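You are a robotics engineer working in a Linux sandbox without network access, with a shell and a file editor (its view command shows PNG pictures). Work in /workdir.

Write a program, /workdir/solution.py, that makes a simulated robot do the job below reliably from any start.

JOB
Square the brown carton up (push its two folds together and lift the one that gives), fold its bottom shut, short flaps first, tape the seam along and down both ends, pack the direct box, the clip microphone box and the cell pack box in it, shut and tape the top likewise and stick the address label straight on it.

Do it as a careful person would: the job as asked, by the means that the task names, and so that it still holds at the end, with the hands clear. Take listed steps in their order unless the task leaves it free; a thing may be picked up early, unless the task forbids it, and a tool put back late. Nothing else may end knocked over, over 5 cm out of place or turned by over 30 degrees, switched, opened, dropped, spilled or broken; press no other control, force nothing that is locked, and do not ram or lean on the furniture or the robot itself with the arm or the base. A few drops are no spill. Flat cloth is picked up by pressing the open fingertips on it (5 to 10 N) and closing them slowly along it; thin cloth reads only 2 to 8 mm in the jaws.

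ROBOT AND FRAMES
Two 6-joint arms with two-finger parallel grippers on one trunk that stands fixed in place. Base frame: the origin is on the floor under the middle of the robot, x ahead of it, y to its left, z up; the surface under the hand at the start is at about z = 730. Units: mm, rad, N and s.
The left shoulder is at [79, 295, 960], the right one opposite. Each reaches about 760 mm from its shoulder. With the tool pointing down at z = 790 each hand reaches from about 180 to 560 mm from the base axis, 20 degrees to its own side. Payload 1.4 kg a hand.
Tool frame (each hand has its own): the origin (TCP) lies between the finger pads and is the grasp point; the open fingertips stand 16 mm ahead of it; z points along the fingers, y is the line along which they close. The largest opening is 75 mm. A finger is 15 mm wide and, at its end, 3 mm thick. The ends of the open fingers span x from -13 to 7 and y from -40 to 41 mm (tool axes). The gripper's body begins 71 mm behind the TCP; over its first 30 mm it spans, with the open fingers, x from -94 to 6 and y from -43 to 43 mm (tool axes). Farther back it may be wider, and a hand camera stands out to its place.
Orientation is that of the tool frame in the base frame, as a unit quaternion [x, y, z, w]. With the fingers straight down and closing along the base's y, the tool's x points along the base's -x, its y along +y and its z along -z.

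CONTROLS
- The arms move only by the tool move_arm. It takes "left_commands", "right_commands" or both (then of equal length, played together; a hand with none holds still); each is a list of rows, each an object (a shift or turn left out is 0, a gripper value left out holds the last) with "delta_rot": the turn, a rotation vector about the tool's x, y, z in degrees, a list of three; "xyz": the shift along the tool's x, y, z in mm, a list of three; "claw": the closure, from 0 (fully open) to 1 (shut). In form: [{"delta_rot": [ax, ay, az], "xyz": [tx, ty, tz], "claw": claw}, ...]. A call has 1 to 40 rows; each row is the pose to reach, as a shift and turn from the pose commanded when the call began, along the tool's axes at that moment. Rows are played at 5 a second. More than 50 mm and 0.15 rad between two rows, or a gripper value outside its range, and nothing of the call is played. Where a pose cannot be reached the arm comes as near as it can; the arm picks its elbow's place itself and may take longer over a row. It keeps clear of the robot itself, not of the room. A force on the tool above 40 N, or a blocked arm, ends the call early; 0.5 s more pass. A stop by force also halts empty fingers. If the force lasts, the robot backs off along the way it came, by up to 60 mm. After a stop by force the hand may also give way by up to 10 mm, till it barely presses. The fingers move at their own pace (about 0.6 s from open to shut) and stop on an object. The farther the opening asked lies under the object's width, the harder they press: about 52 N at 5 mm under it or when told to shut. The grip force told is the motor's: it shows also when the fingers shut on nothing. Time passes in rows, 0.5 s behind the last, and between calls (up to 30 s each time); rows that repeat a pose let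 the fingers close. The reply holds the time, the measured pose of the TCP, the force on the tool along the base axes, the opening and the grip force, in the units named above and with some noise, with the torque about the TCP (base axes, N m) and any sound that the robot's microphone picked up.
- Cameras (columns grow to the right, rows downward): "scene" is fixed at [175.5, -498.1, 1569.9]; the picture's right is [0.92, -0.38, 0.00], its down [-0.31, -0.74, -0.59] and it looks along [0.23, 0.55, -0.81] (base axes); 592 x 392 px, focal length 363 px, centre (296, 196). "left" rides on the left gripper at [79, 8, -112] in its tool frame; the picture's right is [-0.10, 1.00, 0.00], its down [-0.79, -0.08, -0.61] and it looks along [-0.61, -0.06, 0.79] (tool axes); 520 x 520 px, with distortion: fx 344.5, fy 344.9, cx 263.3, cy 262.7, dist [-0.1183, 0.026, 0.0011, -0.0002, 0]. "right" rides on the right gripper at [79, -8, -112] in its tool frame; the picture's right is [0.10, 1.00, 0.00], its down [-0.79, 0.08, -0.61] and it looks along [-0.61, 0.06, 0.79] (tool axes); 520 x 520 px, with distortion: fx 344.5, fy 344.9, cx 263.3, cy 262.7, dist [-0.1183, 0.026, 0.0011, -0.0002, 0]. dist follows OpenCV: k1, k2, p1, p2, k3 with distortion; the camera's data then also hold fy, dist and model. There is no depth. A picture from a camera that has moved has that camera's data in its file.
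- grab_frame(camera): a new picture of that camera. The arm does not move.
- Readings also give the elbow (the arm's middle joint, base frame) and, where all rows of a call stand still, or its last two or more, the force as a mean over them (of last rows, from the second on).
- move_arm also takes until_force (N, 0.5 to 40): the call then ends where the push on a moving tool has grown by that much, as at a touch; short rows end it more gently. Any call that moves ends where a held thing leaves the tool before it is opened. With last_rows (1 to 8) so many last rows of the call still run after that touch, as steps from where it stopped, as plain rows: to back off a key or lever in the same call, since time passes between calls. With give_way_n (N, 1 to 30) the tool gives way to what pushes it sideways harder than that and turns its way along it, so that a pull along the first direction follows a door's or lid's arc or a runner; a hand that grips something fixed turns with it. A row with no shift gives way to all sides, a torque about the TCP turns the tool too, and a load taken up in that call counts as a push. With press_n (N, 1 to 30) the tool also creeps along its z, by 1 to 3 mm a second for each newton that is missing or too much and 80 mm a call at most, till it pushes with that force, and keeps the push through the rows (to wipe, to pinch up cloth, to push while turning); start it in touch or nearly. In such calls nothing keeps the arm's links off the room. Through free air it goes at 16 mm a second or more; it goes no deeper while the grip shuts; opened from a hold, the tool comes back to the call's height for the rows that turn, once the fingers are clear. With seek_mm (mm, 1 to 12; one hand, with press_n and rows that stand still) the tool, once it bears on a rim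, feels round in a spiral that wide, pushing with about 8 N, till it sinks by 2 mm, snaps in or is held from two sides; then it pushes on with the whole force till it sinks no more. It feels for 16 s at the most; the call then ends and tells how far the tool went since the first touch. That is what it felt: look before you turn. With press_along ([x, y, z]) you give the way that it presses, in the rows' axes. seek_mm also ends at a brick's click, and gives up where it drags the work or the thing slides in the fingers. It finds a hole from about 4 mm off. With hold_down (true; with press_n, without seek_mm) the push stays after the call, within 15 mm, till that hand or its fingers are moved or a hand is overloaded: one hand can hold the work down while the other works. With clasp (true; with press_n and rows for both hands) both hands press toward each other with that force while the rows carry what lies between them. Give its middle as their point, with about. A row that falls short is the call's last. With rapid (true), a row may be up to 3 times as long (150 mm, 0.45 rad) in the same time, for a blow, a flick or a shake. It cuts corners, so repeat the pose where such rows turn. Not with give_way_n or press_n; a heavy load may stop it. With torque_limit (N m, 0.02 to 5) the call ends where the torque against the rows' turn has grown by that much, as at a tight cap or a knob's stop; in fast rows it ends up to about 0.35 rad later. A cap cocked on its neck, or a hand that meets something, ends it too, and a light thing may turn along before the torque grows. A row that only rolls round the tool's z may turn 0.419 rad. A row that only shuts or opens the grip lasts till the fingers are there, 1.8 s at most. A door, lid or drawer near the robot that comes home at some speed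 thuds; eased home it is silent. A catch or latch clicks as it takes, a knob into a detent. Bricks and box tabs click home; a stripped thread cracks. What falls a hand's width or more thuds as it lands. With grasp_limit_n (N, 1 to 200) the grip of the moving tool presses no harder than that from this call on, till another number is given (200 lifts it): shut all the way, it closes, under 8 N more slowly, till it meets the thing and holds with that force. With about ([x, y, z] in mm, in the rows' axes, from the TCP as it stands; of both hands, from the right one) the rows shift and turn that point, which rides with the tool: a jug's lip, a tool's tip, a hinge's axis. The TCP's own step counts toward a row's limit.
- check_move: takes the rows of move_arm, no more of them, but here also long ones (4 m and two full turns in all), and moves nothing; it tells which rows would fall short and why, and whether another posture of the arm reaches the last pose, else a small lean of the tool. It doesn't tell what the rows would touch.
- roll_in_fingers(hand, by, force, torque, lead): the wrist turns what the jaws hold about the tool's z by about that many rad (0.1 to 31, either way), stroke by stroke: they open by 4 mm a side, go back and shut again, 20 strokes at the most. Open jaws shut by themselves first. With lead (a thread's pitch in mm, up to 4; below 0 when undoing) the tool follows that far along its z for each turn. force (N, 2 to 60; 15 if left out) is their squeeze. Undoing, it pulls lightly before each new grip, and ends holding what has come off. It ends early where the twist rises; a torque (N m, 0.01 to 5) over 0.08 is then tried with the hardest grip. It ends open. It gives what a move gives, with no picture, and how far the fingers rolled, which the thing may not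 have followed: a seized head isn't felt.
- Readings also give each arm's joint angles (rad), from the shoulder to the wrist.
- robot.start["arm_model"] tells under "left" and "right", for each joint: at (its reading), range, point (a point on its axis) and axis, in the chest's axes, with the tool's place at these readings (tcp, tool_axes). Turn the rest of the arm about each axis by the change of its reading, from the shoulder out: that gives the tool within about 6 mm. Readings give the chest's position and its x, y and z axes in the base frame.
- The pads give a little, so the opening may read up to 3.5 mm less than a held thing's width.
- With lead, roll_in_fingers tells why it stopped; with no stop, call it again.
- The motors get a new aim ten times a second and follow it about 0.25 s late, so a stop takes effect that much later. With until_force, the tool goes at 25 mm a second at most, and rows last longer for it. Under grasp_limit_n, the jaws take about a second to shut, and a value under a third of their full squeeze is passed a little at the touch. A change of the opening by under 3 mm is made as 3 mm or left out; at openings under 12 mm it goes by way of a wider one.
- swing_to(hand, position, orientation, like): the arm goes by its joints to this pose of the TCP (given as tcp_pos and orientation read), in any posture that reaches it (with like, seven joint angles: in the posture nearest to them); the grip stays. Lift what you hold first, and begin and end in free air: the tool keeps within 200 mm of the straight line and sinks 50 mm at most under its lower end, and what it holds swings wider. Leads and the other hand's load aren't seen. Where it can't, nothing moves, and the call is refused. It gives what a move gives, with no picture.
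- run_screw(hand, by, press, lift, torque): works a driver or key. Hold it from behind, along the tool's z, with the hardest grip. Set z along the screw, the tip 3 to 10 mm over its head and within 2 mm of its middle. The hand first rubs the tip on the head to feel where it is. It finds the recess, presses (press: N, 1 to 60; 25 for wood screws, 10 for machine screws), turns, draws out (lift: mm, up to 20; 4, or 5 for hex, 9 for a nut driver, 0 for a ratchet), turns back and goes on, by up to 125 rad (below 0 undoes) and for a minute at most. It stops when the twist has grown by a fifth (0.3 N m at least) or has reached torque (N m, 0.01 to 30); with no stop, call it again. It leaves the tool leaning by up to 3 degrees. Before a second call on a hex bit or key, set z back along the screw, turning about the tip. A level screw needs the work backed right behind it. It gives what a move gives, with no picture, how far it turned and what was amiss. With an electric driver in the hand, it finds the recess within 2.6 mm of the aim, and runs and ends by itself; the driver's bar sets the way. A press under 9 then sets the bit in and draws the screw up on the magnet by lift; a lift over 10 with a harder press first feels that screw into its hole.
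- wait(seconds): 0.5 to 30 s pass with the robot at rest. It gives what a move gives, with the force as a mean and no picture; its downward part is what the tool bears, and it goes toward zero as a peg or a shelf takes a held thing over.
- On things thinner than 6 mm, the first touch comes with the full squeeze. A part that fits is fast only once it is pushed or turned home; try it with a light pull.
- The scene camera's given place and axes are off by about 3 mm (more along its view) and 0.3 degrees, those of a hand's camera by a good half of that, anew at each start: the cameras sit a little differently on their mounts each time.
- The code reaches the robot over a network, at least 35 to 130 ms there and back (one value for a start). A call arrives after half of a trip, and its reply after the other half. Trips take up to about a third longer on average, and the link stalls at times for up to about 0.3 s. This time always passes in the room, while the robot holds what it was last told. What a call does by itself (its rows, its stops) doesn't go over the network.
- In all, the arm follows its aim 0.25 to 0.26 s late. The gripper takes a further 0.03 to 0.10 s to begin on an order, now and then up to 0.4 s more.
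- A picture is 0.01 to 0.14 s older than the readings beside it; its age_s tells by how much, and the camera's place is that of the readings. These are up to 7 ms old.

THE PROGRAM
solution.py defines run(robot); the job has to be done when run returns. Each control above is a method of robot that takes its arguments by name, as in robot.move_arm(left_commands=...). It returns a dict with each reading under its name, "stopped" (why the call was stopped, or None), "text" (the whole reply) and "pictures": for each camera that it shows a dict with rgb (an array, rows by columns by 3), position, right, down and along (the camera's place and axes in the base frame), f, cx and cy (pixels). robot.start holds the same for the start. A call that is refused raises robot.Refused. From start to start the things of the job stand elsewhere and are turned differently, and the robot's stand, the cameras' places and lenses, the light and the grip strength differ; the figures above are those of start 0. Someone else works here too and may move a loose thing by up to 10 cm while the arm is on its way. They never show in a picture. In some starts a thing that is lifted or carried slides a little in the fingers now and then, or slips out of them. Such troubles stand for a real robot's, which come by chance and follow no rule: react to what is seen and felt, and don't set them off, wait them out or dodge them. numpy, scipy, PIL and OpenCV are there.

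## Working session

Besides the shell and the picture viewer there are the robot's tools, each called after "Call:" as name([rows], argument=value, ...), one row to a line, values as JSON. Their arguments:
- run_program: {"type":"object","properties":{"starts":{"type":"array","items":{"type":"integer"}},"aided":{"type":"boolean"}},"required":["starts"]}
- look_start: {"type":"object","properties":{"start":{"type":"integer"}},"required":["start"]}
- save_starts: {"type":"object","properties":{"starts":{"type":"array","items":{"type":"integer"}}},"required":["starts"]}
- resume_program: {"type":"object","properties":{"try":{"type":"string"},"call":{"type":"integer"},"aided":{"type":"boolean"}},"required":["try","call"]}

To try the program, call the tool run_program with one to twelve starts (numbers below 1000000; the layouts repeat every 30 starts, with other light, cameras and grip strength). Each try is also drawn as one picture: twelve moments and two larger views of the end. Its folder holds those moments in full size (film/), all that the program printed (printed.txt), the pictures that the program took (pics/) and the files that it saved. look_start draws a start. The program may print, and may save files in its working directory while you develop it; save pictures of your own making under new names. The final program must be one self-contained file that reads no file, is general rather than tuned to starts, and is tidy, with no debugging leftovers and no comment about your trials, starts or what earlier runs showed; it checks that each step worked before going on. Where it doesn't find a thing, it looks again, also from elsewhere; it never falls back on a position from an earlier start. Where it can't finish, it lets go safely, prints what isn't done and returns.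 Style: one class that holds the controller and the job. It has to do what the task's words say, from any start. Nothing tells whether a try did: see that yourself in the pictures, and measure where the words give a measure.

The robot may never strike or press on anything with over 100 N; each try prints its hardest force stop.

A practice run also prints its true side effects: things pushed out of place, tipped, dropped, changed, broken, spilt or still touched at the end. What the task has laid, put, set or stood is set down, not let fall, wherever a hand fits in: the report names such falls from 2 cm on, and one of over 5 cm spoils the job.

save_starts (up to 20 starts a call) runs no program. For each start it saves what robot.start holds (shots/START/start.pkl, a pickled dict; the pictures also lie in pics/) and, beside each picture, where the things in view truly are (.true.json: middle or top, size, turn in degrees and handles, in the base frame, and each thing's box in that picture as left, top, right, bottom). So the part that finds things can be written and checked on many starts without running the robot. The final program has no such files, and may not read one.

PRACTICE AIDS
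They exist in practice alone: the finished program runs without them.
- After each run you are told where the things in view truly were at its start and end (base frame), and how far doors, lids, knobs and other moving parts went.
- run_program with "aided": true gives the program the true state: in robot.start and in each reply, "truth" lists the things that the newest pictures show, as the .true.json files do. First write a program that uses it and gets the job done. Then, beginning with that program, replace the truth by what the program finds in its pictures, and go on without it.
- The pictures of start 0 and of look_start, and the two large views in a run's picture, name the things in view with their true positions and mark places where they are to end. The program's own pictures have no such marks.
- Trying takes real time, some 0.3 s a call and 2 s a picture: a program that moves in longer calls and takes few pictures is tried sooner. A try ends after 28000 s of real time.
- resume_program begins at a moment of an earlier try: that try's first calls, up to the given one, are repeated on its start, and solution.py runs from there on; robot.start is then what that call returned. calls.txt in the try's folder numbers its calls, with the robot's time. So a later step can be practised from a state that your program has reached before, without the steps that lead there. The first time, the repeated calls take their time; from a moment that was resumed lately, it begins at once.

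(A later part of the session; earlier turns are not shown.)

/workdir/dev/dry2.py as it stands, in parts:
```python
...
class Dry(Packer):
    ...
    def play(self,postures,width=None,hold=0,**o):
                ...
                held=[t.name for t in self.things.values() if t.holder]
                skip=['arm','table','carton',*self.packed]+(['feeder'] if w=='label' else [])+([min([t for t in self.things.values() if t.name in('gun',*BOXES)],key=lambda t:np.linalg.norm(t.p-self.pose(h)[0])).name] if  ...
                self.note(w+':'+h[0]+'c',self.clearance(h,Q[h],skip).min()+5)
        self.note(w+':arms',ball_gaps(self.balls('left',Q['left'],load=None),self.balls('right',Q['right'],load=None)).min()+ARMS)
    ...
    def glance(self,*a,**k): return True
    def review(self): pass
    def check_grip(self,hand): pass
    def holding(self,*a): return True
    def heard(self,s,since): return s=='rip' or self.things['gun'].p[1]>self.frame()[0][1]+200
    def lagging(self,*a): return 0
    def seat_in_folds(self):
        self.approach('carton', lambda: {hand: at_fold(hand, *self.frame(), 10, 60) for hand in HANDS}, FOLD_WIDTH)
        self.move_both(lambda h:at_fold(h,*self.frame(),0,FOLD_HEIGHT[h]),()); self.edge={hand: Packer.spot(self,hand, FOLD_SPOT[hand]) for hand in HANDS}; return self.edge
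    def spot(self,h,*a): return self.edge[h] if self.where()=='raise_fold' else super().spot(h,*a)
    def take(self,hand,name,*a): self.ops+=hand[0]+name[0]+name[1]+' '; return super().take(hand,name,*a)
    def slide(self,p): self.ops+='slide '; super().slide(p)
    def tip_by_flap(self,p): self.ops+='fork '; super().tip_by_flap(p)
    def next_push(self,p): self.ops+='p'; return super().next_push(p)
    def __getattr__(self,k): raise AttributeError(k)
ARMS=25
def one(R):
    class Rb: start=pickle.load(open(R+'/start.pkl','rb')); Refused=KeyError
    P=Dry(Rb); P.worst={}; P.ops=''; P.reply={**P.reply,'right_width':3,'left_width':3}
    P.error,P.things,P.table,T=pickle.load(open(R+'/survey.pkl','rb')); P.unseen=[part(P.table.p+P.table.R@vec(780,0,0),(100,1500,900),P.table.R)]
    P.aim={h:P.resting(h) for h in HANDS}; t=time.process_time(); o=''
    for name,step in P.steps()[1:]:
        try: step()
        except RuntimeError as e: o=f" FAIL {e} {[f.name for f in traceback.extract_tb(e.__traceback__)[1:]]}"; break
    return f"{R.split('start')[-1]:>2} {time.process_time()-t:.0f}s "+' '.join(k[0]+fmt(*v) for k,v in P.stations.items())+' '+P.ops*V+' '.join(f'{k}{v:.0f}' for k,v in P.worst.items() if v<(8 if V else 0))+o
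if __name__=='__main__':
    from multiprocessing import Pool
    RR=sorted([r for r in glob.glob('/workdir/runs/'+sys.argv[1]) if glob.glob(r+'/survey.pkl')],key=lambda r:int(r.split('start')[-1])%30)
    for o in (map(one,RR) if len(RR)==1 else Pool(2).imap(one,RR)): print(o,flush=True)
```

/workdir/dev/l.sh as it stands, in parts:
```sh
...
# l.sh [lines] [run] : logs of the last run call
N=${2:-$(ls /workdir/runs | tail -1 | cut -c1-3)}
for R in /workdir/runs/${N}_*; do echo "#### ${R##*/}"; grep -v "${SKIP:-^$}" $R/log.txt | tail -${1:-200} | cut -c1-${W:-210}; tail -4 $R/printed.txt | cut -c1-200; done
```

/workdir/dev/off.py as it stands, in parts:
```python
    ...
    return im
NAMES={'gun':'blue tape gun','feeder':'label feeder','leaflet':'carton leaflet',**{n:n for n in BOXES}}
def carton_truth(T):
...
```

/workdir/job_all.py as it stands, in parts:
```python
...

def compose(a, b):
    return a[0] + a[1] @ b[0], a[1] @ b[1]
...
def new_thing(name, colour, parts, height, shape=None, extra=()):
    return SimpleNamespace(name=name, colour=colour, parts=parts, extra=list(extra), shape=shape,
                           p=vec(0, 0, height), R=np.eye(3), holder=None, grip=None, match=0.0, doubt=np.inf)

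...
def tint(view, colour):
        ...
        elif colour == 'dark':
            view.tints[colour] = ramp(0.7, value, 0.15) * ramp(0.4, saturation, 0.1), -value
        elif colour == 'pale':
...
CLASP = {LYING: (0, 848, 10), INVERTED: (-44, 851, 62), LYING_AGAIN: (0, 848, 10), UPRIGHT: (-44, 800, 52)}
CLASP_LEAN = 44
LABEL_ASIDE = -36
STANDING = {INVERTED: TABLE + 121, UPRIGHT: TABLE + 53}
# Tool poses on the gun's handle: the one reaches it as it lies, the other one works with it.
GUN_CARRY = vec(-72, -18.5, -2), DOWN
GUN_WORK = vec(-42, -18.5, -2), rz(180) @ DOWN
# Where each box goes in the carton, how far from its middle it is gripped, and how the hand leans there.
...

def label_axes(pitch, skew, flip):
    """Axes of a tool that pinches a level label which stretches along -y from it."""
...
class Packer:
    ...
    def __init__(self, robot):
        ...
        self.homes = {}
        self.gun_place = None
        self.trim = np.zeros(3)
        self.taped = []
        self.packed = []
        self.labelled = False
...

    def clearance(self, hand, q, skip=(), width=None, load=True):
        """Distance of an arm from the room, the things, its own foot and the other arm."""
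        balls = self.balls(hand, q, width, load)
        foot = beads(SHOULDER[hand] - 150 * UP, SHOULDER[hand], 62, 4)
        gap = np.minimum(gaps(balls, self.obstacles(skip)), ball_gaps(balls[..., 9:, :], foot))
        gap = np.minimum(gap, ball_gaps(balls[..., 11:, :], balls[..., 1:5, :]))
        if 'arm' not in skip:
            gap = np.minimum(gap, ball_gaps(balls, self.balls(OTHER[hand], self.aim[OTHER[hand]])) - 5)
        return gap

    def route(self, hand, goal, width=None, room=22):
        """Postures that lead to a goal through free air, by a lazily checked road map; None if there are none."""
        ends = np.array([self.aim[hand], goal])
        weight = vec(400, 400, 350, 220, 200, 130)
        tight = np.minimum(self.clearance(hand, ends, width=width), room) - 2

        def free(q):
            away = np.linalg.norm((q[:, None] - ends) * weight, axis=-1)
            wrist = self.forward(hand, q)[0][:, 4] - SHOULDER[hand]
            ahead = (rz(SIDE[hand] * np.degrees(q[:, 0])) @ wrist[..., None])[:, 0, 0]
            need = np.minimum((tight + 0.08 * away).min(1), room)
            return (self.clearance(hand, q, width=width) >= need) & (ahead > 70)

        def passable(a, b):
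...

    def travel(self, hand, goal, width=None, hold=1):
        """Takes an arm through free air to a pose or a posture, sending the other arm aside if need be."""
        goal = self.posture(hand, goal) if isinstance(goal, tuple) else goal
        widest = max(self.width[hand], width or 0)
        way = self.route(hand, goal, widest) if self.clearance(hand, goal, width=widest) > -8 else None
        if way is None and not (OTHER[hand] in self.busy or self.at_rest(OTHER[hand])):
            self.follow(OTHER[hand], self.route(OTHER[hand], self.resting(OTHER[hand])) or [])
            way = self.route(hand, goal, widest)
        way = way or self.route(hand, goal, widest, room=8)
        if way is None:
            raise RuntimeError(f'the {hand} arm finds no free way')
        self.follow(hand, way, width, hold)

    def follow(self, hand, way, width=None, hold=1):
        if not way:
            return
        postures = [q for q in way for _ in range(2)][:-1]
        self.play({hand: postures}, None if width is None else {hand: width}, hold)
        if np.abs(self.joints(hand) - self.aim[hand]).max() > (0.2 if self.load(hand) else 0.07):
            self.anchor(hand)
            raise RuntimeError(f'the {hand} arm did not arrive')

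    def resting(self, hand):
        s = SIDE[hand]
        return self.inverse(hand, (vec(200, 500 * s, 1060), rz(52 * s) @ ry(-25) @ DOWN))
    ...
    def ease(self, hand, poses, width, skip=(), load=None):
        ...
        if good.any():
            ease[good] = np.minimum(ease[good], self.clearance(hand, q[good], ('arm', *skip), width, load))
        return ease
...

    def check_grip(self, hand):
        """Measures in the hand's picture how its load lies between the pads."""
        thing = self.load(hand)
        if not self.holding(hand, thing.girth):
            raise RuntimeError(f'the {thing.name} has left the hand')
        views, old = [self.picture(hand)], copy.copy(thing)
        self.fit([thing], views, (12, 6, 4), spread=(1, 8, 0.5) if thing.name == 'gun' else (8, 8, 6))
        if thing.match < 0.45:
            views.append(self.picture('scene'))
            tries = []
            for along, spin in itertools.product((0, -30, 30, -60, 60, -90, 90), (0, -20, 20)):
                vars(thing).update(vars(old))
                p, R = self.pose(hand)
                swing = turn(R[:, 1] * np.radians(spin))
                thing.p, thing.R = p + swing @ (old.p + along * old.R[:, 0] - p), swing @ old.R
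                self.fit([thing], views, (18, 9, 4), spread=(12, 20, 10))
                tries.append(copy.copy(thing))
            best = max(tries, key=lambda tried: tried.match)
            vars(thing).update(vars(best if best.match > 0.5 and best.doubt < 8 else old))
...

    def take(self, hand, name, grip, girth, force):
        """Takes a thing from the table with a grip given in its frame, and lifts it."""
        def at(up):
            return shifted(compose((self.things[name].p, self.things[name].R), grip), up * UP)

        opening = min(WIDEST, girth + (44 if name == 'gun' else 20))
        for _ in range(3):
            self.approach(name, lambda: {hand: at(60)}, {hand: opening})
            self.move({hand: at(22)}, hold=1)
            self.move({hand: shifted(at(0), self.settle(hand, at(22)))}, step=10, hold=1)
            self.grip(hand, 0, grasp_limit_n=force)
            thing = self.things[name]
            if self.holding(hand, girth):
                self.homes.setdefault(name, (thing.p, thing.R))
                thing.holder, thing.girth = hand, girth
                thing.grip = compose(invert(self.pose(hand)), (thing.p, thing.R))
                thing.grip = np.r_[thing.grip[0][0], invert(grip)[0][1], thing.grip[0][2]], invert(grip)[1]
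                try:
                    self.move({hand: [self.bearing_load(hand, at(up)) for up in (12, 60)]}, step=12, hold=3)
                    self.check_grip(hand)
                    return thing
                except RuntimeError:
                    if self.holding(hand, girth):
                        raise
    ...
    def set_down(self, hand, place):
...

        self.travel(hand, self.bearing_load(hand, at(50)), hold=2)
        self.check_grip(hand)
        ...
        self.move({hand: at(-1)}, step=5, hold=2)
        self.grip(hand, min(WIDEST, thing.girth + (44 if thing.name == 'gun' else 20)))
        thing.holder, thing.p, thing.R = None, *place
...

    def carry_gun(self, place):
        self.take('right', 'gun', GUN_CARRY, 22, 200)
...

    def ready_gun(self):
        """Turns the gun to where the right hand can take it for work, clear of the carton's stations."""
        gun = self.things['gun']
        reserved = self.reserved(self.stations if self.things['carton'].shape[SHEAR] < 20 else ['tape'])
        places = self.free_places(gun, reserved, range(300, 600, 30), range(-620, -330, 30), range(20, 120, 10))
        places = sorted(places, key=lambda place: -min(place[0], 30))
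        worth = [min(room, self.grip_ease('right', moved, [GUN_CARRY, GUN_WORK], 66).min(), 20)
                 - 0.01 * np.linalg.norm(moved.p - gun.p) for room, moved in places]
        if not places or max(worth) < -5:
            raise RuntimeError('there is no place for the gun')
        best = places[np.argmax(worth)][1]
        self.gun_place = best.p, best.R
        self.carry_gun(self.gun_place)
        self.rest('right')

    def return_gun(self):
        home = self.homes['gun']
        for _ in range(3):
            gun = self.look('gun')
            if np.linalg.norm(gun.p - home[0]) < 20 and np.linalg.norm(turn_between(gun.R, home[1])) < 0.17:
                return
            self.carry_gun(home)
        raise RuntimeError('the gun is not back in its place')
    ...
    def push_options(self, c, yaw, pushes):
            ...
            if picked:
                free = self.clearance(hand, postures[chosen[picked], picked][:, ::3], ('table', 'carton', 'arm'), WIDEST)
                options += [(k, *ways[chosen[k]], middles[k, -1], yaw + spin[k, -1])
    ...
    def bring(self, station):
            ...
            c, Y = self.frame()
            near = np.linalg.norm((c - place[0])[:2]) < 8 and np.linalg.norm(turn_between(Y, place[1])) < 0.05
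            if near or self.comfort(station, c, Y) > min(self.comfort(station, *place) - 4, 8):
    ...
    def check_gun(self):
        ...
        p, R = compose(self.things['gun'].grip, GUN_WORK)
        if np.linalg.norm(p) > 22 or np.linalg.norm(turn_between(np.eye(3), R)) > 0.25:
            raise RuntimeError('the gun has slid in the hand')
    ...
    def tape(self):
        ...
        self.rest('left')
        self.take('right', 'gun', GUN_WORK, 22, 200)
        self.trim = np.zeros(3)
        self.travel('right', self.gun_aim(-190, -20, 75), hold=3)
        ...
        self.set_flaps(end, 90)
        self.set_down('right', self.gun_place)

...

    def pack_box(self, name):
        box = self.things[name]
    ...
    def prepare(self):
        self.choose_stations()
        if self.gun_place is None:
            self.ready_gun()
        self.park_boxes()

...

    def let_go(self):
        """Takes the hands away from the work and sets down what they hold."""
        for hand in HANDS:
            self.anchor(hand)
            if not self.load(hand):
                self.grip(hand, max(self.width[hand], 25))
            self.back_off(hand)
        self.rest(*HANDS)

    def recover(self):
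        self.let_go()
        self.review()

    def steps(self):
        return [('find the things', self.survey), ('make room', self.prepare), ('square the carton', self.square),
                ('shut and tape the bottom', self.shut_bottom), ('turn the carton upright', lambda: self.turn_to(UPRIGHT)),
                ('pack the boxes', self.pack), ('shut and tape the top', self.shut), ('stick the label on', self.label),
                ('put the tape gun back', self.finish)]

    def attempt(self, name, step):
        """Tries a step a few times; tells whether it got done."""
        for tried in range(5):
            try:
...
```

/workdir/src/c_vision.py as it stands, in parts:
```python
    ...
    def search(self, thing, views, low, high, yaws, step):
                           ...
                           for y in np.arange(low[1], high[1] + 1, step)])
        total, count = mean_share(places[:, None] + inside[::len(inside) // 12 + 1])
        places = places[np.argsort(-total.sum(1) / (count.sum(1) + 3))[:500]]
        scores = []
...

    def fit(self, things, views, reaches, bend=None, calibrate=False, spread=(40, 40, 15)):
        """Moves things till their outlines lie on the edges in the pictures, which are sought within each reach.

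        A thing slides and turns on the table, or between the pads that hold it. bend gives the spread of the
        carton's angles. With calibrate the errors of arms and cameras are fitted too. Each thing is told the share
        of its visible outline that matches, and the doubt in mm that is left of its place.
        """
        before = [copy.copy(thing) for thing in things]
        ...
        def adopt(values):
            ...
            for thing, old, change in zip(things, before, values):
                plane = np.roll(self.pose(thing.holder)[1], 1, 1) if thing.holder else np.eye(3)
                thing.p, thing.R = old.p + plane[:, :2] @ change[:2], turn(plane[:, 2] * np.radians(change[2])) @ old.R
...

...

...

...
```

View /workdir/runs/076_start46/film.png

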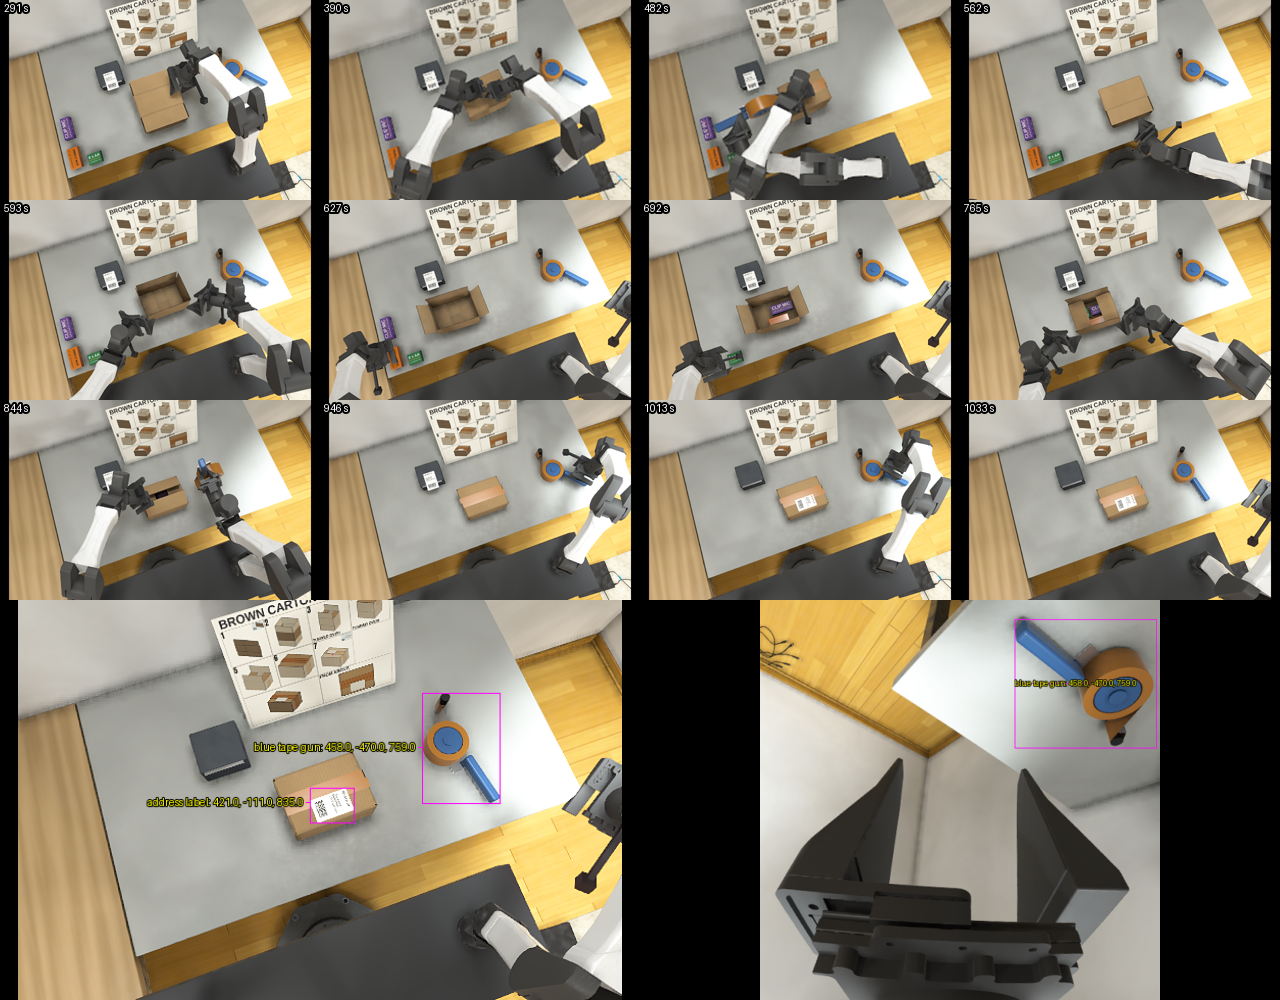

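```bash
cd /workdir
cp -r src src_bak1
```

```text
(no output)
```

```bash
cd /workdir/dev && export OMP_NUM_THREADS=1 OPENBLAS_NUM_THREADS=1 && python3 - <<'E'
from ed import *
sub("""        total, count = mean_share(places[:, None] + inside[::len(inside) // 12 + 1])
""","""        taken = self.obstacles(('table', 'leaflet', thing.name))
        free = gaps(np.c_[places, np.full(len(places), 12)][:, None], taken) > 0
        places = places[free] if free.any() and thing.name in BOXES else places
        total, count = mean_share(places[:, None] + inside[::len(inside) // 12 + 1])
""")
sub("if entry[0].name not in self.things or entry[0].match < 0.3:","if entry[0].name not in self.things or entry[0].match < 0.55:")
sub("""        self.things = {}
        for entry in wanted:""","""        self.things, self.unseen = {}, []
        for entry in wanted:""")
E
python3 o1.py '0[67][08]_*'; cat > o11.py <<'E'
from off import *
ims=[]
for R in ('/workdir/runs/070_start38','/workdir/runs/068_start22'):
    P=packer(R); P.error,P.things,P.table,T=pickle.load(open(R+'/survey.pkl','rb')); V,_=views(P,R,range(1,22)); f=P.things['feeder']
    sc=[np.isfinite(sample(P.evidence(v,f),project(v,points_of(f)))).sum()*v.f[0]/np.linalg.norm(v.p-f.p) for v in V]
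    for k in np.argsort(sc)[::-1][:2]:
        c=(project(V[k],f.p)*2).astype(int); 
        for col in (None,'dark'):
            im=cv2.copyMakeBorder(draw(P,V[k],[f],col),300,300,300,300,0); ims.append((k+1,im[c[1]+100:c[1]+500,c[0]+100:c[0]+500]))
show(ims,4)
E
python3 o11.py
```

```text
 0 13s C[-6.7 1.7]-.1/.93 gu[-8 4]-0/.7 fe[-6 1]-1/.6 le[-48 -1]-1/.0 di[-6 3]0/.9 cl[-6 4]-0/1.0 ce[-7 2]-1/1.0 T[237 493]0/.5
 2 13s C[-1.1 .7].3/.92 gu[-1 3]1/.8 fe[-4 1]1/.7 le[-39 17]-1/.0 di[-1 1]0/1.0 cl[-1 1]1/.9 ce[-1 1]0/1.0 T[247 345]-0/.6
 12 13s C[-2.7 -2.1]-.2/.89 gu[-4 -2]-0/.8 fe[-4 -2]1/.6 le[-43 13]-2/.0 di[-3 -0]-1/1.0 cl[-3 -1]-0/1.0 ce[-4 -3]-0/.9 T[194 392]0/.6multiprocessing.pool.RemoteTraceback: 
"""
Traceback (most recent call last):
  File "/workdir/dev/o1.py", line 3, in one
    P=packer(R); t=time.process_time(); V,T=views(P,R,range(1,22) if len(glob.glob(R+'/v*.pkl'))>21 else range(1,len(glob.glob(R+'/v*.pkl'))+1)); P.recognise(V)
  File "/workdir/dev/off.py", line 9, in packer
    class Rb: start=pickle.load(open(sorted(glob.glob(R+'/start.pkl') or glob.glob('/workdir/runs/*_'+R.split('_')[-1]+'/start.pkl'))[-1],'rb'))
  File "/workdir/dev/off.py", line 9, in Rb
    class Rb: start=pickle.load(open(sorted(glob.glob(R+'/start.pkl') or glob.glob('/workdir/runs/*_'+R.split('_')[-1]+'/start.pkl'))[-1],'rb'))
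                                     ~~~~~~~~~~~~~~~~~~~~~~~~~~~~~~~~~~~~~~~~~~~~~~~~~~~~~~~~~~~~~~~~~~~~~~~~~~~~~~~~~~~~~~~~~~~~~~~~^^^^
IndexError: list index out of range
"""

The above exception was the direct cause of the following exception:

Traceback (most recent call last):
  File "/workdir/dev/o1.py", line 20, in <module>
    for o in (map(one,RR) if len(RR)==1 else Pool(2).imap(one,RR)): print(o,flush=True)
              ^^^^^^^^^^^^^^^^^^^^^^^^^^^^^^^^^^^^^^^^^^^^^^^^^^^
IndexError: list index out of range
```

View /workdir/view/a.png

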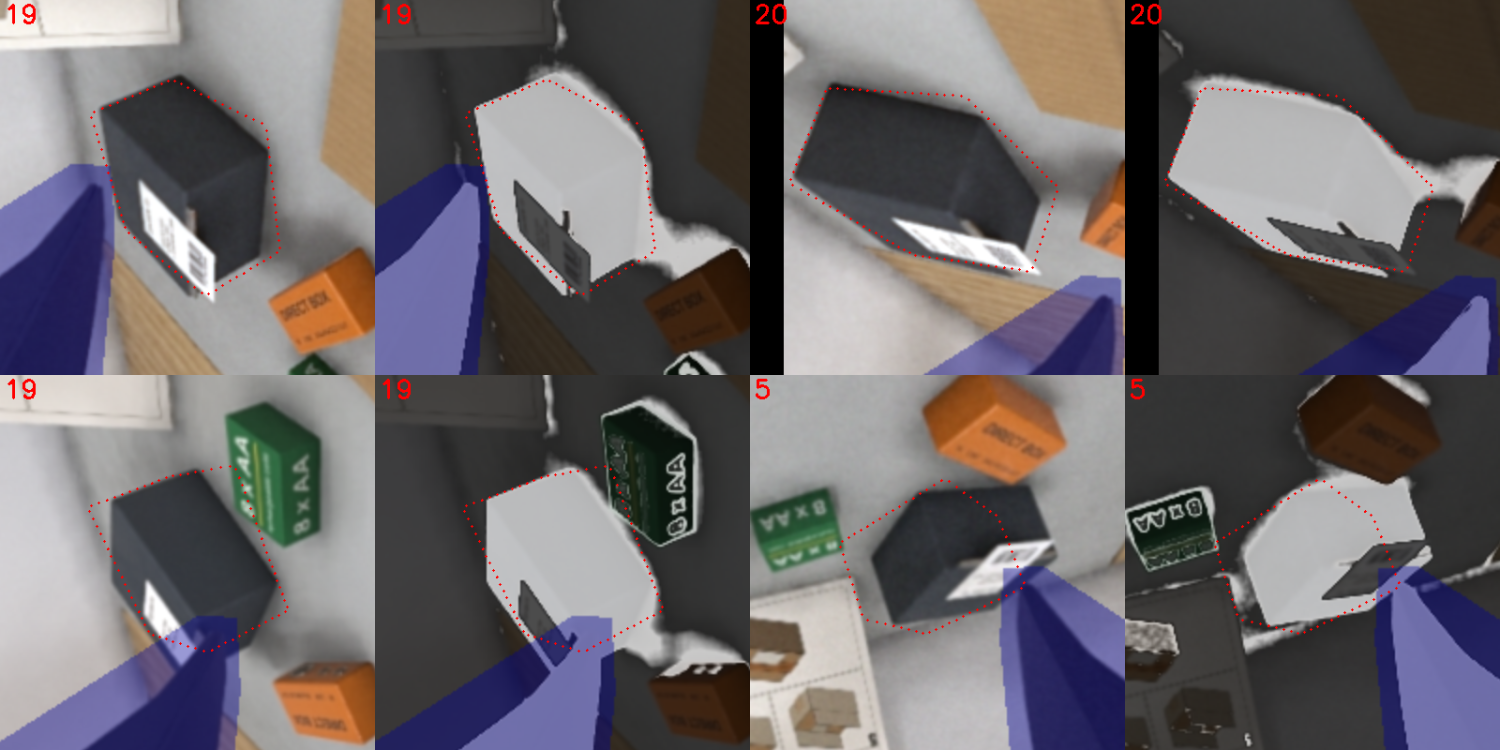

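```bash
cd /workdir/dev && export OMP_NUM_THREADS=1 OPENBLAS_NUM_THREADS=1 && python3 - <<'E'
from ed import *
sub("ramp(0.7, value, 0.15) * ramp(0.4, saturation, 0.1)","ramp(0.56, value, 0.15) * ramp(0.4, saturation, 0.1)")
E
mkdir -p ../surveys; for r in 068_start0 068_start2 068_start12 068_start22 070_start33 070_start35 070_start38 070_start46; do ln -sfn /workdir/runs/$r /workdir/runs/S_start${r##*start}; done; rmdir ../surveys
sed -i 's#ls /workdir/runs | tail -1#ls /workdir/runs | grep -v S_ | tail -1#' l.sh
cat > o11.py <<'E'
from off import *
for R in ('/workdir/runs/S_start38','/workdir/runs/S_start22','/workdir/runs/S_start46'):
    P=packer(R); P.error,P.things,P.table,T=pickle.load(open(R+'/survey.pkl','rb')); V,_=views(P,R,range(1,22)); f=P.things['feeder']; t=T['label feeder']; print(t['size'],t['foot_top_z'])
    off=P.things['carton'].p-carton_truth(T)[0]; o=''
    for hx,hy in ((59.5,55),(55,55),(50,55),(45,55),(59.5,50),(59.5,45),(55,50),(50,50)):
        f.parts=[part((0,4,-.5),(hx,hy,37))]; f.p=np.array(t['centre'])+off*(1,1,0)+.5*UP; f.R=rz(t['yaw']); p0=f.p
        P.fit([f],V,(12,6,4)); o+=f' {hx},{hy}:{f.match:.2f}{((f.p-p0)@f.R)[:2].round()}{wrap(bearing(f.R[:,0])-t["yaw"]):.0f}'
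    print(o)
E
python3 o11.py
```

```text
[120.0, 118.0, 75.0] [730.0, 805.0]
 59.5,55:0.78[-1. -1.]-0 55,55:0.71[ 2. -1.]1 50,55:0.58[ 8. -1.]1 45,55:0.57[12. -0.]0 59.5,50:0.68[1. 2.]1 59.5,45:0.62[1. 7.]1 55,50:0.59[5. 2.]1 50,50:0.53[11.  2.]-1
[120.0, 118.0, 75.0] [730.0, 805.0]
 59.5,55:0.78[ 2. -3.]0 55,55:0.68[ 5. -2.]-0 50,55:0.60[11. -3.]0 45,55:0.57[16. -3.]0 59.5,50:0.69[2. 2.]-0 59.5,45:0.66[2. 7.]-0 55,50:0.55[5. 2.]0 50,50:0.52[11.  2.]-0
[120.0, 118.0, 75.0] [730.0, 805.0]
 59.5,55:0.69[ 1. -2.]-0 55,55:0.53[ 5. -2.]-1 50,55:0.39[-2. -5.]7 45,55:0.44[-13.  -2.]0 59.5,50:0.60[1. 3.]-1 59.5,45:0.58[1. 8.]-0 55,50:0.42[ 4. -1.]-4 50,50:0.44[10.  3.]-1
```

```bash
cd /workdir/dev && export OMP_NUM_THREADS=1 OPENBLAS_NUM_THREADS=1 && python3 - <<'E'
from ed import *
sub("""        self.fit([feeder], views, (18, 9))
        feeder.R = rz(90 * np.argmax([self.label_share(views, rz(yaw) @ feeder.R) for yaw in range(0, 360, 90)])) @ feeder.R
        self.fit([feeder], views, (9, 6, 4))
""","""        self.fit_best(feeder, views, [(feeder.p, rz(yaw) @ feeder.R) for yaw in (0, 30, 60)])
        feeder.R = max((rz(yaw) @ feeder.R for yaw in range(0, 360, 90)), key=lambda R: self.label_share(views, R))
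        self.fit([feeder], views, (9, 6, 4))
""")
sub('''    def slot_side(self, views):''','''    def fit_best(self, thing, views, starts, **options):
        """Fits a thing from each of some poses, and keeps the fit that matches best."""
        fits = []
        for p, R in starts:
            fits.append(copy.copy(thing))
            fits[-1].p, fits[-1].R = p, R
            self.fit(fits[-1:], views, (18, 9, 4), **options)
        vars(thing).update(vars(max(fits, key=lambda fitted: fitted.match)))

    def slot_side(self, views):''')
E
python3 o1.py 'S_*'
```

```text
 0 13s C[-6.7 1.7]-.1/.93 gu[-8 4]-0/.7 fe[-6 1]-1/.7 le[-48 -1]-1/.0 di[-6 3]0/.9 cl[-6 4]-0/1.0 ce[-7 2]-1/1.0 T[237 493]0/.5
 2 13s C[-1.1 .7].3/.92 gu[-1 3]1/.8 fe[-3 1]1/.8 le[-39 17]-1/.0 di[-1 1]0/1.0 cl[-1 1]1/.9 ce[-1 1]0/1.0 T[247 345]-0/.6
 12 12s C[-2.7 -2.1]-.2/.89 gu[-4 -2]-0/.8 fe[-4 -2]1/.7 le[-43 13]-2/.0 di[-3 -0]-1/1.0 cl[-3 -1]-0/1.0 ce[-4 -3]-0/.9 T[194 392]0/.6
 22 13s C[-3.7 .2].2/.94 gu[-3 1]1/.8 fe[-7 -1]0/.8 le[-55 -28]0/.0 di[-5 1]0/.9 cl[-4 0]0/.9 ce[-4 1]0/.9 T[389 290]0/.5
 33 12s C[2 -.6]-.2/.95 gu[1 -1]-1/.8 fe[2 -2]-0/.7 le[-38 -34]0/.0 di[4 -0]0/.9 cl[4 0]0/.9 ce[3 -0]1/.9 T[350 394]-0/.6
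 35 12s C[-.6 -2.3]-.2/.96 gu[-2 -3]1/.7 fe[-1 -1]-1/.7 le[-43  3]-1/.0 di[1 -2]-1/.9 cl[1 -1]-0/.8 ce[-1 -2]-1/.9 T[246 393]0/.5
 38 14s C[-5.1 -3.8]-.2/.96 gu[-7 -2]-1/.8 fe[-6 -3]-1/.8 le ? di[-6 -3]1/.8 cl[-4 -2]0/1.0 ce[-5 -2]-0/.9 T[295 391]-0/.4
 46 12s C[-9.1 -.6]-.3/.94 gu[-12  2]-0/.7 fe[-11 -2]-0/.7 le[-50  2]0/.0 di[-8 -0]-0/1.0 cl[-8 -1]0/.9 ce[-8 -0]0/.9 T[240 442]-0/.6
```

```bash
cd /workdir/dev && export OMP_NUM_THREADS=1 OPENBLAS_NUM_THREADS=1 && python3 - <<'E'
from ed import *
sub("calibrate=False, spread=(40, 40, 15)):","calibrate=False, spread=(40, 40, 0, 0, 0, 15)):")
sub("""        A thing slides and turns on the table, or between the pads that hold it. bend gives the spread of the
        carton's angles. With calibrate the errors of arms and cameras are fitted too. Each thing is told the share
        of its visible outline that matches, and the doubt in mm that is left of its place.
""","""        spread tells how far a thing may shift and turn: along the base's axes, or those of the tool that holds it.
        bend tells the same of the carton's angles. With calibrate the errors of arms and cameras are fitted too.
        Each thing is told the share of its visible outline that matches, and the doubt that is left of its pose.
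""")
sub("""                plane = np.roll(self.pose(thing.holder)[1], 1, 1) if thing.holder else np.eye(3)
                thing.p, thing.R = old.p + plane[:, :2] @ change[:2], turn(plane[:, 2] * np.radians(change[2])) @ old.R
                if thing.shape is not None:
                    thing.shape = old.shape + change[3:]
""","""                axes = self.pose(thing.holder)[1] if thing.holder else np.eye(3)
                thing.p, thing.R = old.p + axes @ change[:3], turn(axes @ np.radians(change[3:6])) @ old.R
                if thing.shape is not None:
                    thing.shape = old.shape + change[6:]
""")
sub("thing.doubt = np.linalg.norm(own[:3])","thing.doubt = np.linalg.norm(own[:6])")
sub("calibrate=True, spread=(5, 5, 3))","calibrate=True, spread=(5, 5, 0, 0, 0, 3))")
E
cat > o11.py <<'E'
from off import *
for R,NN in (('/workdir/runs/076_start46',(134,135,138,139,140,141,154,155)),('/workdir/runs/074_start46',(69,70,73))):
  P=state('/workdir/runs/075_start46',3)
  for n in NN:
    r=load(R,n); P.things=r['things']; v=views(P,R,[n])[0][0]; g=P.things['gun']; g0=invert(GUN_WORK if n<150 else GUN_CARRY); o=f'{n}'
    t=r['truth'].get('blue tape gun'); p,Rt=P.pose('right'); d=(np.array(t['handles'][0])-t['centre'])@Rt
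    o+=f" true{np.degrees(np.arctan2(d[2],abs(d[0]))):.0f}/{np.degrees(np.arctan2(d[1],abs(d[0])))-10.8:.0f}"
    for sp in ((8,1,1,.5,.5,2),(8,2,2,1,4,3)):
        g.grip=g0; g.p,g.R=compose(P.pose('right'),g0)
        P.fit([g],[v],(12,6,4),spread=sp); o+=f" | {g.grip[0]-g0[0]}{np.degrees(turn_between(np.eye(3),g.grip[1]@g0[1].T))} {g.match:.2f} {g.doubt:.1f}"
    print(o.replace('  ',' '))
E
python3 o11.py
```

```text
134 true-0/-1 | [ 1.2 -0. -0.1][0. 0. 0.] 0.90 1.8 | [ 1.3 -0.1 -0.1][0. 0.4 0.1] 0.92 4.1
135 true-1/-0 | [ 1.  0.7 -0.3][0. 0. 1.7] 0.62 2.0 | [ 1.8 1. -0.5][0.1 1.1 1.2] 0.61 4.4
138 true-0/-1 | [ 1.  0.7 -0.4][0. 0.1 1.6] 0.69 1.9 | [ 1.9 0.9 -0.7][0.1 1.4 1.2] 0.67 4.3
139 true-0/-0 | [ 1.5 0.8 -0.5][0.1 0.1 2.1] 0.92 1.9 | [ 2.4 1.1 -0.8][0.1 1.9 1.6] 0.92 4.1
140 true-1/0 | [ 0.2 0.6 -0.3][0. 0. 1.5] 0.77 1.9 | [ 0.8 0.7 -0.6][0.1 1.1 1.1] 0.77 4.4
141 true0/-0 | [ 1.3 -0.1 0. ][-0. -0. -0.1] 0.91 1.8 | [ 1.2 -0.1 0.1][ 0. -0. -0.] 0.91 4.1
154 true-1/-21 | [0.9 0.2 0.1][ 0.  0. -0.4] 0.86 3.4 | [0.6 0.6 0.3][ 0.  0.8 -0.9] 0.86 5.8
155 true-0/-21 | [-0.5 0.4 0. ][ 0. -0.  1.3] 0.56 8.1 | [2.2 0.8 0.6][-0. -4.3 1. ] 0.89 3.0
69 true-1/-0 | [ 1.5 -0.2 0.4][-0.1 -0. -0.4] 0.90 1.8 | [ 0.9 -0.3 0.7][-0.1 -1. -0.1] 0.92 4.1
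70 true-0/-0 | [ 1.3 0.6 -0.2][0. 0. 1.5] 0.70 1.9 | [ 1.6 0.7 -0.1][0. 0.7 1.1] 0.69 4.3
73 true-1/-0 | [ 2.  0.5 -0.4][0. 0.1 1.4] 0.92 1.8 | [ 2.5 0.7 -0.4][0.1 1.1 1.1] 0.94 4.1
```

```bash
cd /workdir/dev && export OMP_NUM_THREADS=1 OPENBLAS_NUM_THREADS=1 && python3 - <<'E'
from ed import *
# ---- arm-to-arm margin, travel retry
method('clearance','''
    def clearance(self, hand, q, skip=(), width=None, load=True):
        """Distance of an arm from the room, the things and its own foot."""
        balls = self.balls(hand, q, width, load)
        foot = beads(SHOULDER[hand] - 150 * UP, SHOULDER[hand], 62, 4)
        gap = np.minimum(gaps(balls, self.obstacles(skip)), ball_gaps(balls[..., 9:, :], foot))
        return np.minimum(gap, ball_gaps(balls[..., 11:, :], balls[..., 1:5, :]))

    def apart(self, hand, q, width=None):
        """Distance of an arm from the other one."""
        return ball_gaps(self.balls(hand, q, width), self.balls(OTHER[hand], self.aim[OTHER[hand]]))
''')
sub("""        tight = np.minimum(self.clearance(hand, ends, width=width), room) - 2

        def free(q):
""","""
        def margins(q):
            return np.c_[self.clearance(hand, q, width=width), self.apart(hand, q, width) - 2 * room]

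        tight = np.minimum(margins(ends), room) - 2

        def free(q):
""")
sub("""            need = np.minimum((tight + 0.08 * away).min(1), room)
            return (self.clearance(hand, q, width=width) >= need) & (ahead > 70)
""","""            need = np.minimum((tight + 0.08 * away[..., None]).min(1), room)
            return (margins(q) >= need).all(1) & (ahead > 70)
""")
method('travel','''
    def travel(self, hand, goal, width=None, hold=1):
        """Takes an arm through free air to a pose or a posture, sending the other arm aside if need be."""
        goal = self.posture(hand, goal) if isinstance(goal, tuple) else goal
        other, widest = OTHER[hand], max(self.width[hand], width or 0)
        for room in (22, 22, 8):
            clear = self.clearance(hand, goal, width=widest) > -8 and self.apart(hand, goal, widest) > 0
            way = self.route(hand, goal, widest, room) if clear or room < 22 else None
            if way and self.follow(hand, way, width, hold):
                return
            if other not in self.busy and not self.at_rest(other):
                self.follow(other, self.route(other, self.resting(other)) or [self.aim[other]])
        raise RuntimeError(f'the {hand} arm finds no free way')
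''')
method('follow','''
    def follow(self, hand, way, width=None, hold=1):
        """Leads an arm through some postures; tells whether it has arrived."""
        postures = [q for q in way for _ in range(2)][:-1]
        self.play({hand: postures}, None if width is None else {hand: width}, hold)
        arrived = np.abs(self.joints(hand) - self.aim[hand]).max() < (0.2 if self.load(hand) else 0.07)
        if not arrived or any('out of reach' in key for key in self.reply):
            self.anchor(hand)
            self.play({hand: [way[-1]]}, hold=hold) if arrived else None
        return arrived
''')
sub("""            self.play({hand: [way[-1]]}, hold=hold) if arrived else None
""","""            if arrived:
                self.play({hand: way[-1:]}, hold=hold)
""")
sub("self.clearance(hand, q[good], ('arm', *skip), width, load)","self.clearance(hand, q[good], skip, width, load)")
sub("('table', 'carton', 'arm'), WIDEST)","('table', 'carton'), WIDEST)")
sub("return q[self.clearance(hand, q) > 28] if len(q) else q","return q[(self.clearance(hand, q) > 28) & (self.apart(hand, q) > 70)] if len(q) else q")
# ---- in-hand check
method('check_grip','''
    def check_grip(self, hand):
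        """Looks whether the hand's load has slid between the pads, and if so measures how it lies now."""
        thing = self.load(hand)
        if not self.holding(hand, thing.girth):
            raise RuntimeError(f'the {thing.name} has left the hand')
        views, old = [self.picture(hand)], copy.copy(thing)
        self.fit([thing], views, (12, 6, 4), spread=(8, 2, 3, 1, 4, 3))
        if thing.match < 0.5:
            p, R = self.pose(hand)
            swings = [turn(R[:, 1] * np.radians(angle)) for angle in (0, -20, 20, -45, 45)]
            starts = [(p + swing @ (old.p + along * old.R[:, 0] - p), swing @ old.R)
                      for swing in swings for along in (0, -30, 30, 60, 90)]
            self.fit_best(thing, views + [self.picture('scene')], starts, spread=(20, 2, 12, 1, 10, 3))
        slid = np.linalg.norm(thing.p - old.p) > 4 or angle_between(thing.R, old.R) > 6
        if not slid or thing.match < 0.5 or thing.doubt > 12:
            thing.p, thing.R, thing.grip = old.p, old.R, old.grip
''')
sub('''def compose(a, b):''','''def angle_between(a, b):
    return np.degrees(np.linalg.norm(turn_between(a, b)))


def compose(a, b):''')
sub("np.linalg.norm(turn_between(gun.R, home[1])) < 0.17","angle_between(gun.R, home[1]) < 10")
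sub("np.linalg.norm(turn_between(Y, place[1])) < 0.05","angle_between(Y, place[1]) < 3")
sub("np.linalg.norm(turn_between(np.eye(3), R)) > 0.25","angle_between(np.eye(3), R) > 14")
# ---- gun grips
sub('''# Tool poses on the gun's handle: the one reaches it as it lies, the other one works with it.
GUN_CARRY = vec(-72, -18.5, -2), DOWN
''','''# Tool poses on the gun's handle: those that reach it as it lies, and the one that works with it.
GUN_CARRY = [(vec(-72, -18.5, -2), ry(-pitch) @ DOWN) for pitch in (0, 10, 20, 30, 40, -12)]
''')
method('carry_gun','''
    def carrying(self, place):
        """The ease of the best grip for carrying the gun to a place, and that grip."""
        gun, there = self.things['gun'], copy.copy(self.things['gun'])
        there.p, there.R = place
        ease = np.minimum(self.grip_ease('right', gun, GUN_CARRY, 66), self.grip_ease('right', there, GUN_CARRY, 66))
        best = np.argmax(np.minimum(ease, 14) - 0.5 * np.arange(len(ease)))
        return ease[best], GUN_CARRY[best]

    def carry_gun(self, place):
        self.take('right', 'gun', self.carrying(place)[1], 22, 200)
        self.set_down('right', place)
''')
method('ready_gun','''
    def ready_gun(self):
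        """Turns the gun to where the right hand can take it for work, clear of the carton's stations."""
        gun = self.things['gun']
        reserved = self.reserved(self.stations if self.things['carton'].shape[SHEAR] < 20 else ['tape'])

        def worth(room, placed):
            return min(room, self.grip_ease('right', placed, [GUN_WORK], 66)[0], 20)

        if worth(self.room_for(gun, reserved), gun) < min(self.gun_worth - 6, 6):
            places = self.free_places(gun, reserved, range(300, 600, 30), range(-680, -330, 30), range(20, 120, 10))
            places = sorted([(worth(*place), place[1]) for place in places], key=lambda place: -place[0])[:60]
            places = [(min(value, self.carrying((placed.p, placed.R))[0] + 8), placed) for value, placed in places]
            self.gun_worth, best = max(places, default=(-99, None),
                                       key=lambda place: place[0] - 0.01 * np.linalg.norm(place[1].p - gun.p))
            if self.gun_worth < -5:
                self.gun_worth = 20
                raise RuntimeError('there is no place for the gun')
            self.carry_gun((best.p, best.R))
            self.rest('right')
''')
sub("""            self.gun_worth, best = max(places, default=(-99, None),
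                                       key=lambda place: place[0] - 0.01 * np.linalg.norm(place[1].p - gun.p))
            if self.gun_worth < -5:
                self.gun_worth = 20
                raise RuntimeError('there is no place for the gun')
            self.carry_gun((best.p, best.R))
""","""            value, best = max(places, default=(-99, None),
                              key=lambda place: place[0] - 0.01 * np.linalg.norm(place[1].p - gun.p))
            if value < -5:
                raise RuntimeError('there is no place for the gun')
            self.carry_gun((best.p, best.R))
            self.gun_worth = value
""")
sub("self.gun_place = None","self.gun_worth = 20")
sub("""        if self.gun_place is None:
            self.ready_gun()
""","""        self.ready_gun()
""")
sub("""        self.take('right', 'gun', GUN_WORK, 22, 200)
""","""        self.look('gun')
        self.ready_gun()
        gun = self.take('right', 'gun', GUN_WORK, 22, 200)
""")
sub("self.set_down('right', self.gun_place)","self.set_down('right', gun.origin)")
# ---- taking, losing, recovering
method('take','''
    def take(self, hand, name, grip, girth, force):
        """Takes a thing from the table with a grip given in its frame, and lifts it."""
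        thing, opening = self.things[name], opening_for(name, girth)

        def at(up):
            return shifted(compose((thing.p, thing.R), grip), up * UP)

        self.approach(name, lambda: {hand: at(60)}, {hand: opening})
        self.move({hand: at(22)}, hold=1)
        self.move({hand: shifted(at(0), self.settle(hand, at(22)))}, step=10, hold=1)
        self.grip(hand, 0, grasp_limit_n=force)
        lifts = at(12), at(LIFT)
        thing.holder, thing.girth, thing.origin = hand, girth, (thing.p, thing.R)
        self.homes.setdefault(name, thing.origin)
        measured = compose(invert(self.pose(hand)), thing.origin)[0]
        thing.grip = vec(measured[0], invert(grip)[0][1], measured[2]), invert(grip)[1]
        if not self.holding(hand, girth):
            raise RuntimeError(f'the fingers have missed the {name}')
        self.move({hand: [self.bearing_load(hand, pose) for pose in lifts]}, step=12, hold=2)
        self.check_grip(hand)
        return thing
''')
sub('''def label_axes(''','''def opening_for(name, girth):
    return min(WIDEST, girth + (44 if name == 'gun' else 20))


def label_axes(''')
sub("CLASP_LEAN = 44\n","CLASP_LEAN = 44\nLIFT = 32\n")
sub("self.travel(hand, self.bearing_load(hand, at(50)), hold=2)","self.travel(hand, self.bearing_load(hand, at(LIFT)), hold=2)")
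sub("self.grip(hand, min(WIDEST, thing.girth + (44 if thing.name == 'gun' else 20)))","self.grip(hand, opening_for(thing.name, thing.girth))")
sub("p=vec(0, 0, height), R=np.eye(3), holder=None, grip=None, match=0.0, doubt=np.inf)","p=vec(0, 0, height), R=np.eye(3), match=0.0, doubt=np.inf,\n                           holder=None, grip=None, girth=0.0, origin=None)")
method('lose','')
method('let_go','''
    def let_go(self):
        """Takes the hands away from the work and sets down what they hold; gives the names of what they have lost."""
        lost = []
        for hand in HANDS:
            self.anchor(hand)
            thing = self.load(hand)
            if thing and not self.holding(hand, thing.girth):
                self.grip(hand, opening_for(thing.name, thing.girth))
                thing.holder, thing.R = None, rz(bearing(thing.R[:, 0]))
                thing.p = level(thing.p, thing.origin[0][2])
                self.mislaid.add(thing.name)
            elif not thing and self.reply[hand + '_gripper_force'] > 4 and self.reply[hand + '_width'] > 1:
                self.grip(hand, self.reply[hand + '_width'] + 25)
            self.back_off(hand)
        for hand in HANDS:
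            if self.load(hand):
                self.set_down(hand, self.load(hand).origin)
            self.rest(hand)
''')
sub('''        """Takes the hands away from the work and sets down what they hold; gives the names of what they have lost."""
        lost = []
''','''        """Takes the hands away from the work and sets down what they hold."""
''')
sub("        self.taped = []\n","        self.mislaid = set()\n        self.taped = []\n")
method('recover','''
    def recover(self):
        """Lets go after a mishap and finds out how things stand."""
        self.let_go()
        if 'carton' in self.things and self.stations:
            self.find_carton()
            for name in sorted(self.mislaid):
                self.find_fallen(name)
                self.mislaid.remove(name)
            self.review()
''')
sub("for tried in range(5):","for tried in range(8):")
method('place','''
    def place(self, thing, views, bend=None, around=130, doubt=3.5):
        """Fits a thing where it was or, failing that, around there; leaves it as it was if it isn't seen well."""
        old = copy.copy(thing)
        if bend is None and thing.shape is not None and thing.shape[SHEAR] > 20:
            bend = [2.5] + [1.5] * 8
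        self.fit([thing], views, (18, 9, 4), bend)
        if thing.match < 0.6:
            near = copy.copy(thing)
            vars(thing).update(vars(old))
            span = 180 if around > 200 and thing.name == 'gun' else 90 if around > 200 or thing.name in BOXES else 40
            self.search(thing, views, old.p - around, old.p + around, np.arange(-span, span + 1, 10), 9)
            self.fit([thing], views, (18, 9, 4), bend)
            if thing.match < near.match + 0.1:
                vars(thing).update(vars(near))
        if thing.match > 0.42 and thing.doubt < doubt:
            return True
        vars(thing).update(vars(old))
        return False
''')
method('review','''
    def review(self):
        """Checks in a picture of the scene whether things have been moved."""
        views = [self.picture('scene')]
        for name, thing in self.things.items():
            if name not in ('leaflet', *self.packed) and not thing.holder:
                old = copy.copy(thing)
                seen = self.place(thing, views, doubt=10) and thing.match > 0.55
                if not seen or np.linalg.norm(points_of(thing) - points_of(old), axis=1).mean() < 12:
                    vars(thing).update(vars(old))

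    def best_guess(self, guesses, views, bend=None):
        """Seeks each guess at how a thing lies, and gives the index of the best one if it is good; the first counts more."""
        worth = [guess.match if self.place(guess, views, bend, 260) else 0 for guess in guesses]
        worth[0] *= 1.15
        if max(worth) < 0.5:
            raise RuntimeError(f'the {guesses[0].name} is not to be seen')
        return np.argmax(worth)

    def find_carton(self):
        """Finds the carton after a mishap, in which it may have tipped over or sprung open or shut."""
        carton, (c, Y) = self.things['carton'], self.frame()
        if self.glance('carton') and carton.match > 0.75:
            return
        ways = [(self.turns, carton.shape)]
        if self.turns == LYING:
            ways += [(LYING, np.r_[shear, np.zeros(8)]) for shear in (2, 25, 55, 90)]
        if carton.shape[SHEAR] > 75 and not self.packed:
            ways += [(turns, carton.shape) for turns in (self.turns - 1, self.turns + 1) if LYING <= turns <= UPRIGHT]
        guesses = [self.posed_carton(turns, c, Y, shape) for turns, shape in ways]
        best = self.best_guess(guesses, self.views_around(c), [8] + [6] * 8)
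        self.turns, self.things['carton'] = ways[best][0], guesses[best]

    def find_fallen(self, name):
        """Finds a thing that has left the hand; a box may lie on another side now, or in the carton."""
        thing = self.things[name]
        guesses = [copy.copy(thing)]
        if name in BOXES:
            half = thing.parts[0].half[[0, 2, 1]]
            guesses.append(new_thing(name, thing.colour, [part((0, 0, 0), half)], 0))
            guesses[1].p, guesses[1].R = level(thing.p, TABLE + half[2]), thing.R
            if self.turns == UPRIGHT and self.in_carton(name):
                self.packed.append(name)
                return
        self.things[name] = guesses[self.best_guess(guesses, self.views_around(thing.p))]
''')
sub('''    def pack_box(self, name):''','''    def in_carton(self, name):
        """Whether the left hand's camera sees a box's colour in the open carton."""
        c, Y = self.frame()
        self.travel('left', shifted(self.packing_pose('direct box', c, Y, 185)[0], 20 * UP), hold=2)
        view = self.picture('left')
        opening = np.zeros_like(view.hidden)
        paint(opening, view, corners(part(c + 47 * UP, (66, 96, 1), Y)))
        shown = tint(view, self.things[name].colour)[0][opening > view.hidden]
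        return shown.mean() > 0.02

    def pack_box(self, name):''')
s=open('dry2.py').read().replace("skip=['arm','table'","skip=['table'")
open('dry2.py','w').write(s)
E
python3 dry2.py 'S_*'
```

```text
 0 19s t(405,-128,-5) p(414,45,0) s(440,-100,6) raise_fold:rc-4 lay_tape:rc-7
 2 26s t(429,-122,3) p(410,45,0) s(464,-100,6) 
33 14s t(417,-128,-5) p(432,45,0) s(456,-160,-4) move_flat_carton:rs-97
35 17s t(422,-104,-1) p(410,45,0) s(452,-94,0) 
38 15s t(423,-122,-1) p(410,45,0) s(483,-210,-0) overfold:rs-3
12 32s t(429,-110,3) p(387,51,2) s(398,-226,-14) 
46 18s t(440,-110,1) p(420,39,0) s(429,-157,-0) 
22 2s t(423,-110,3) p(462,99,2) s(486,-142,0)  FAIL there is no place for the gun ['prepare', 'ready_gun']
```

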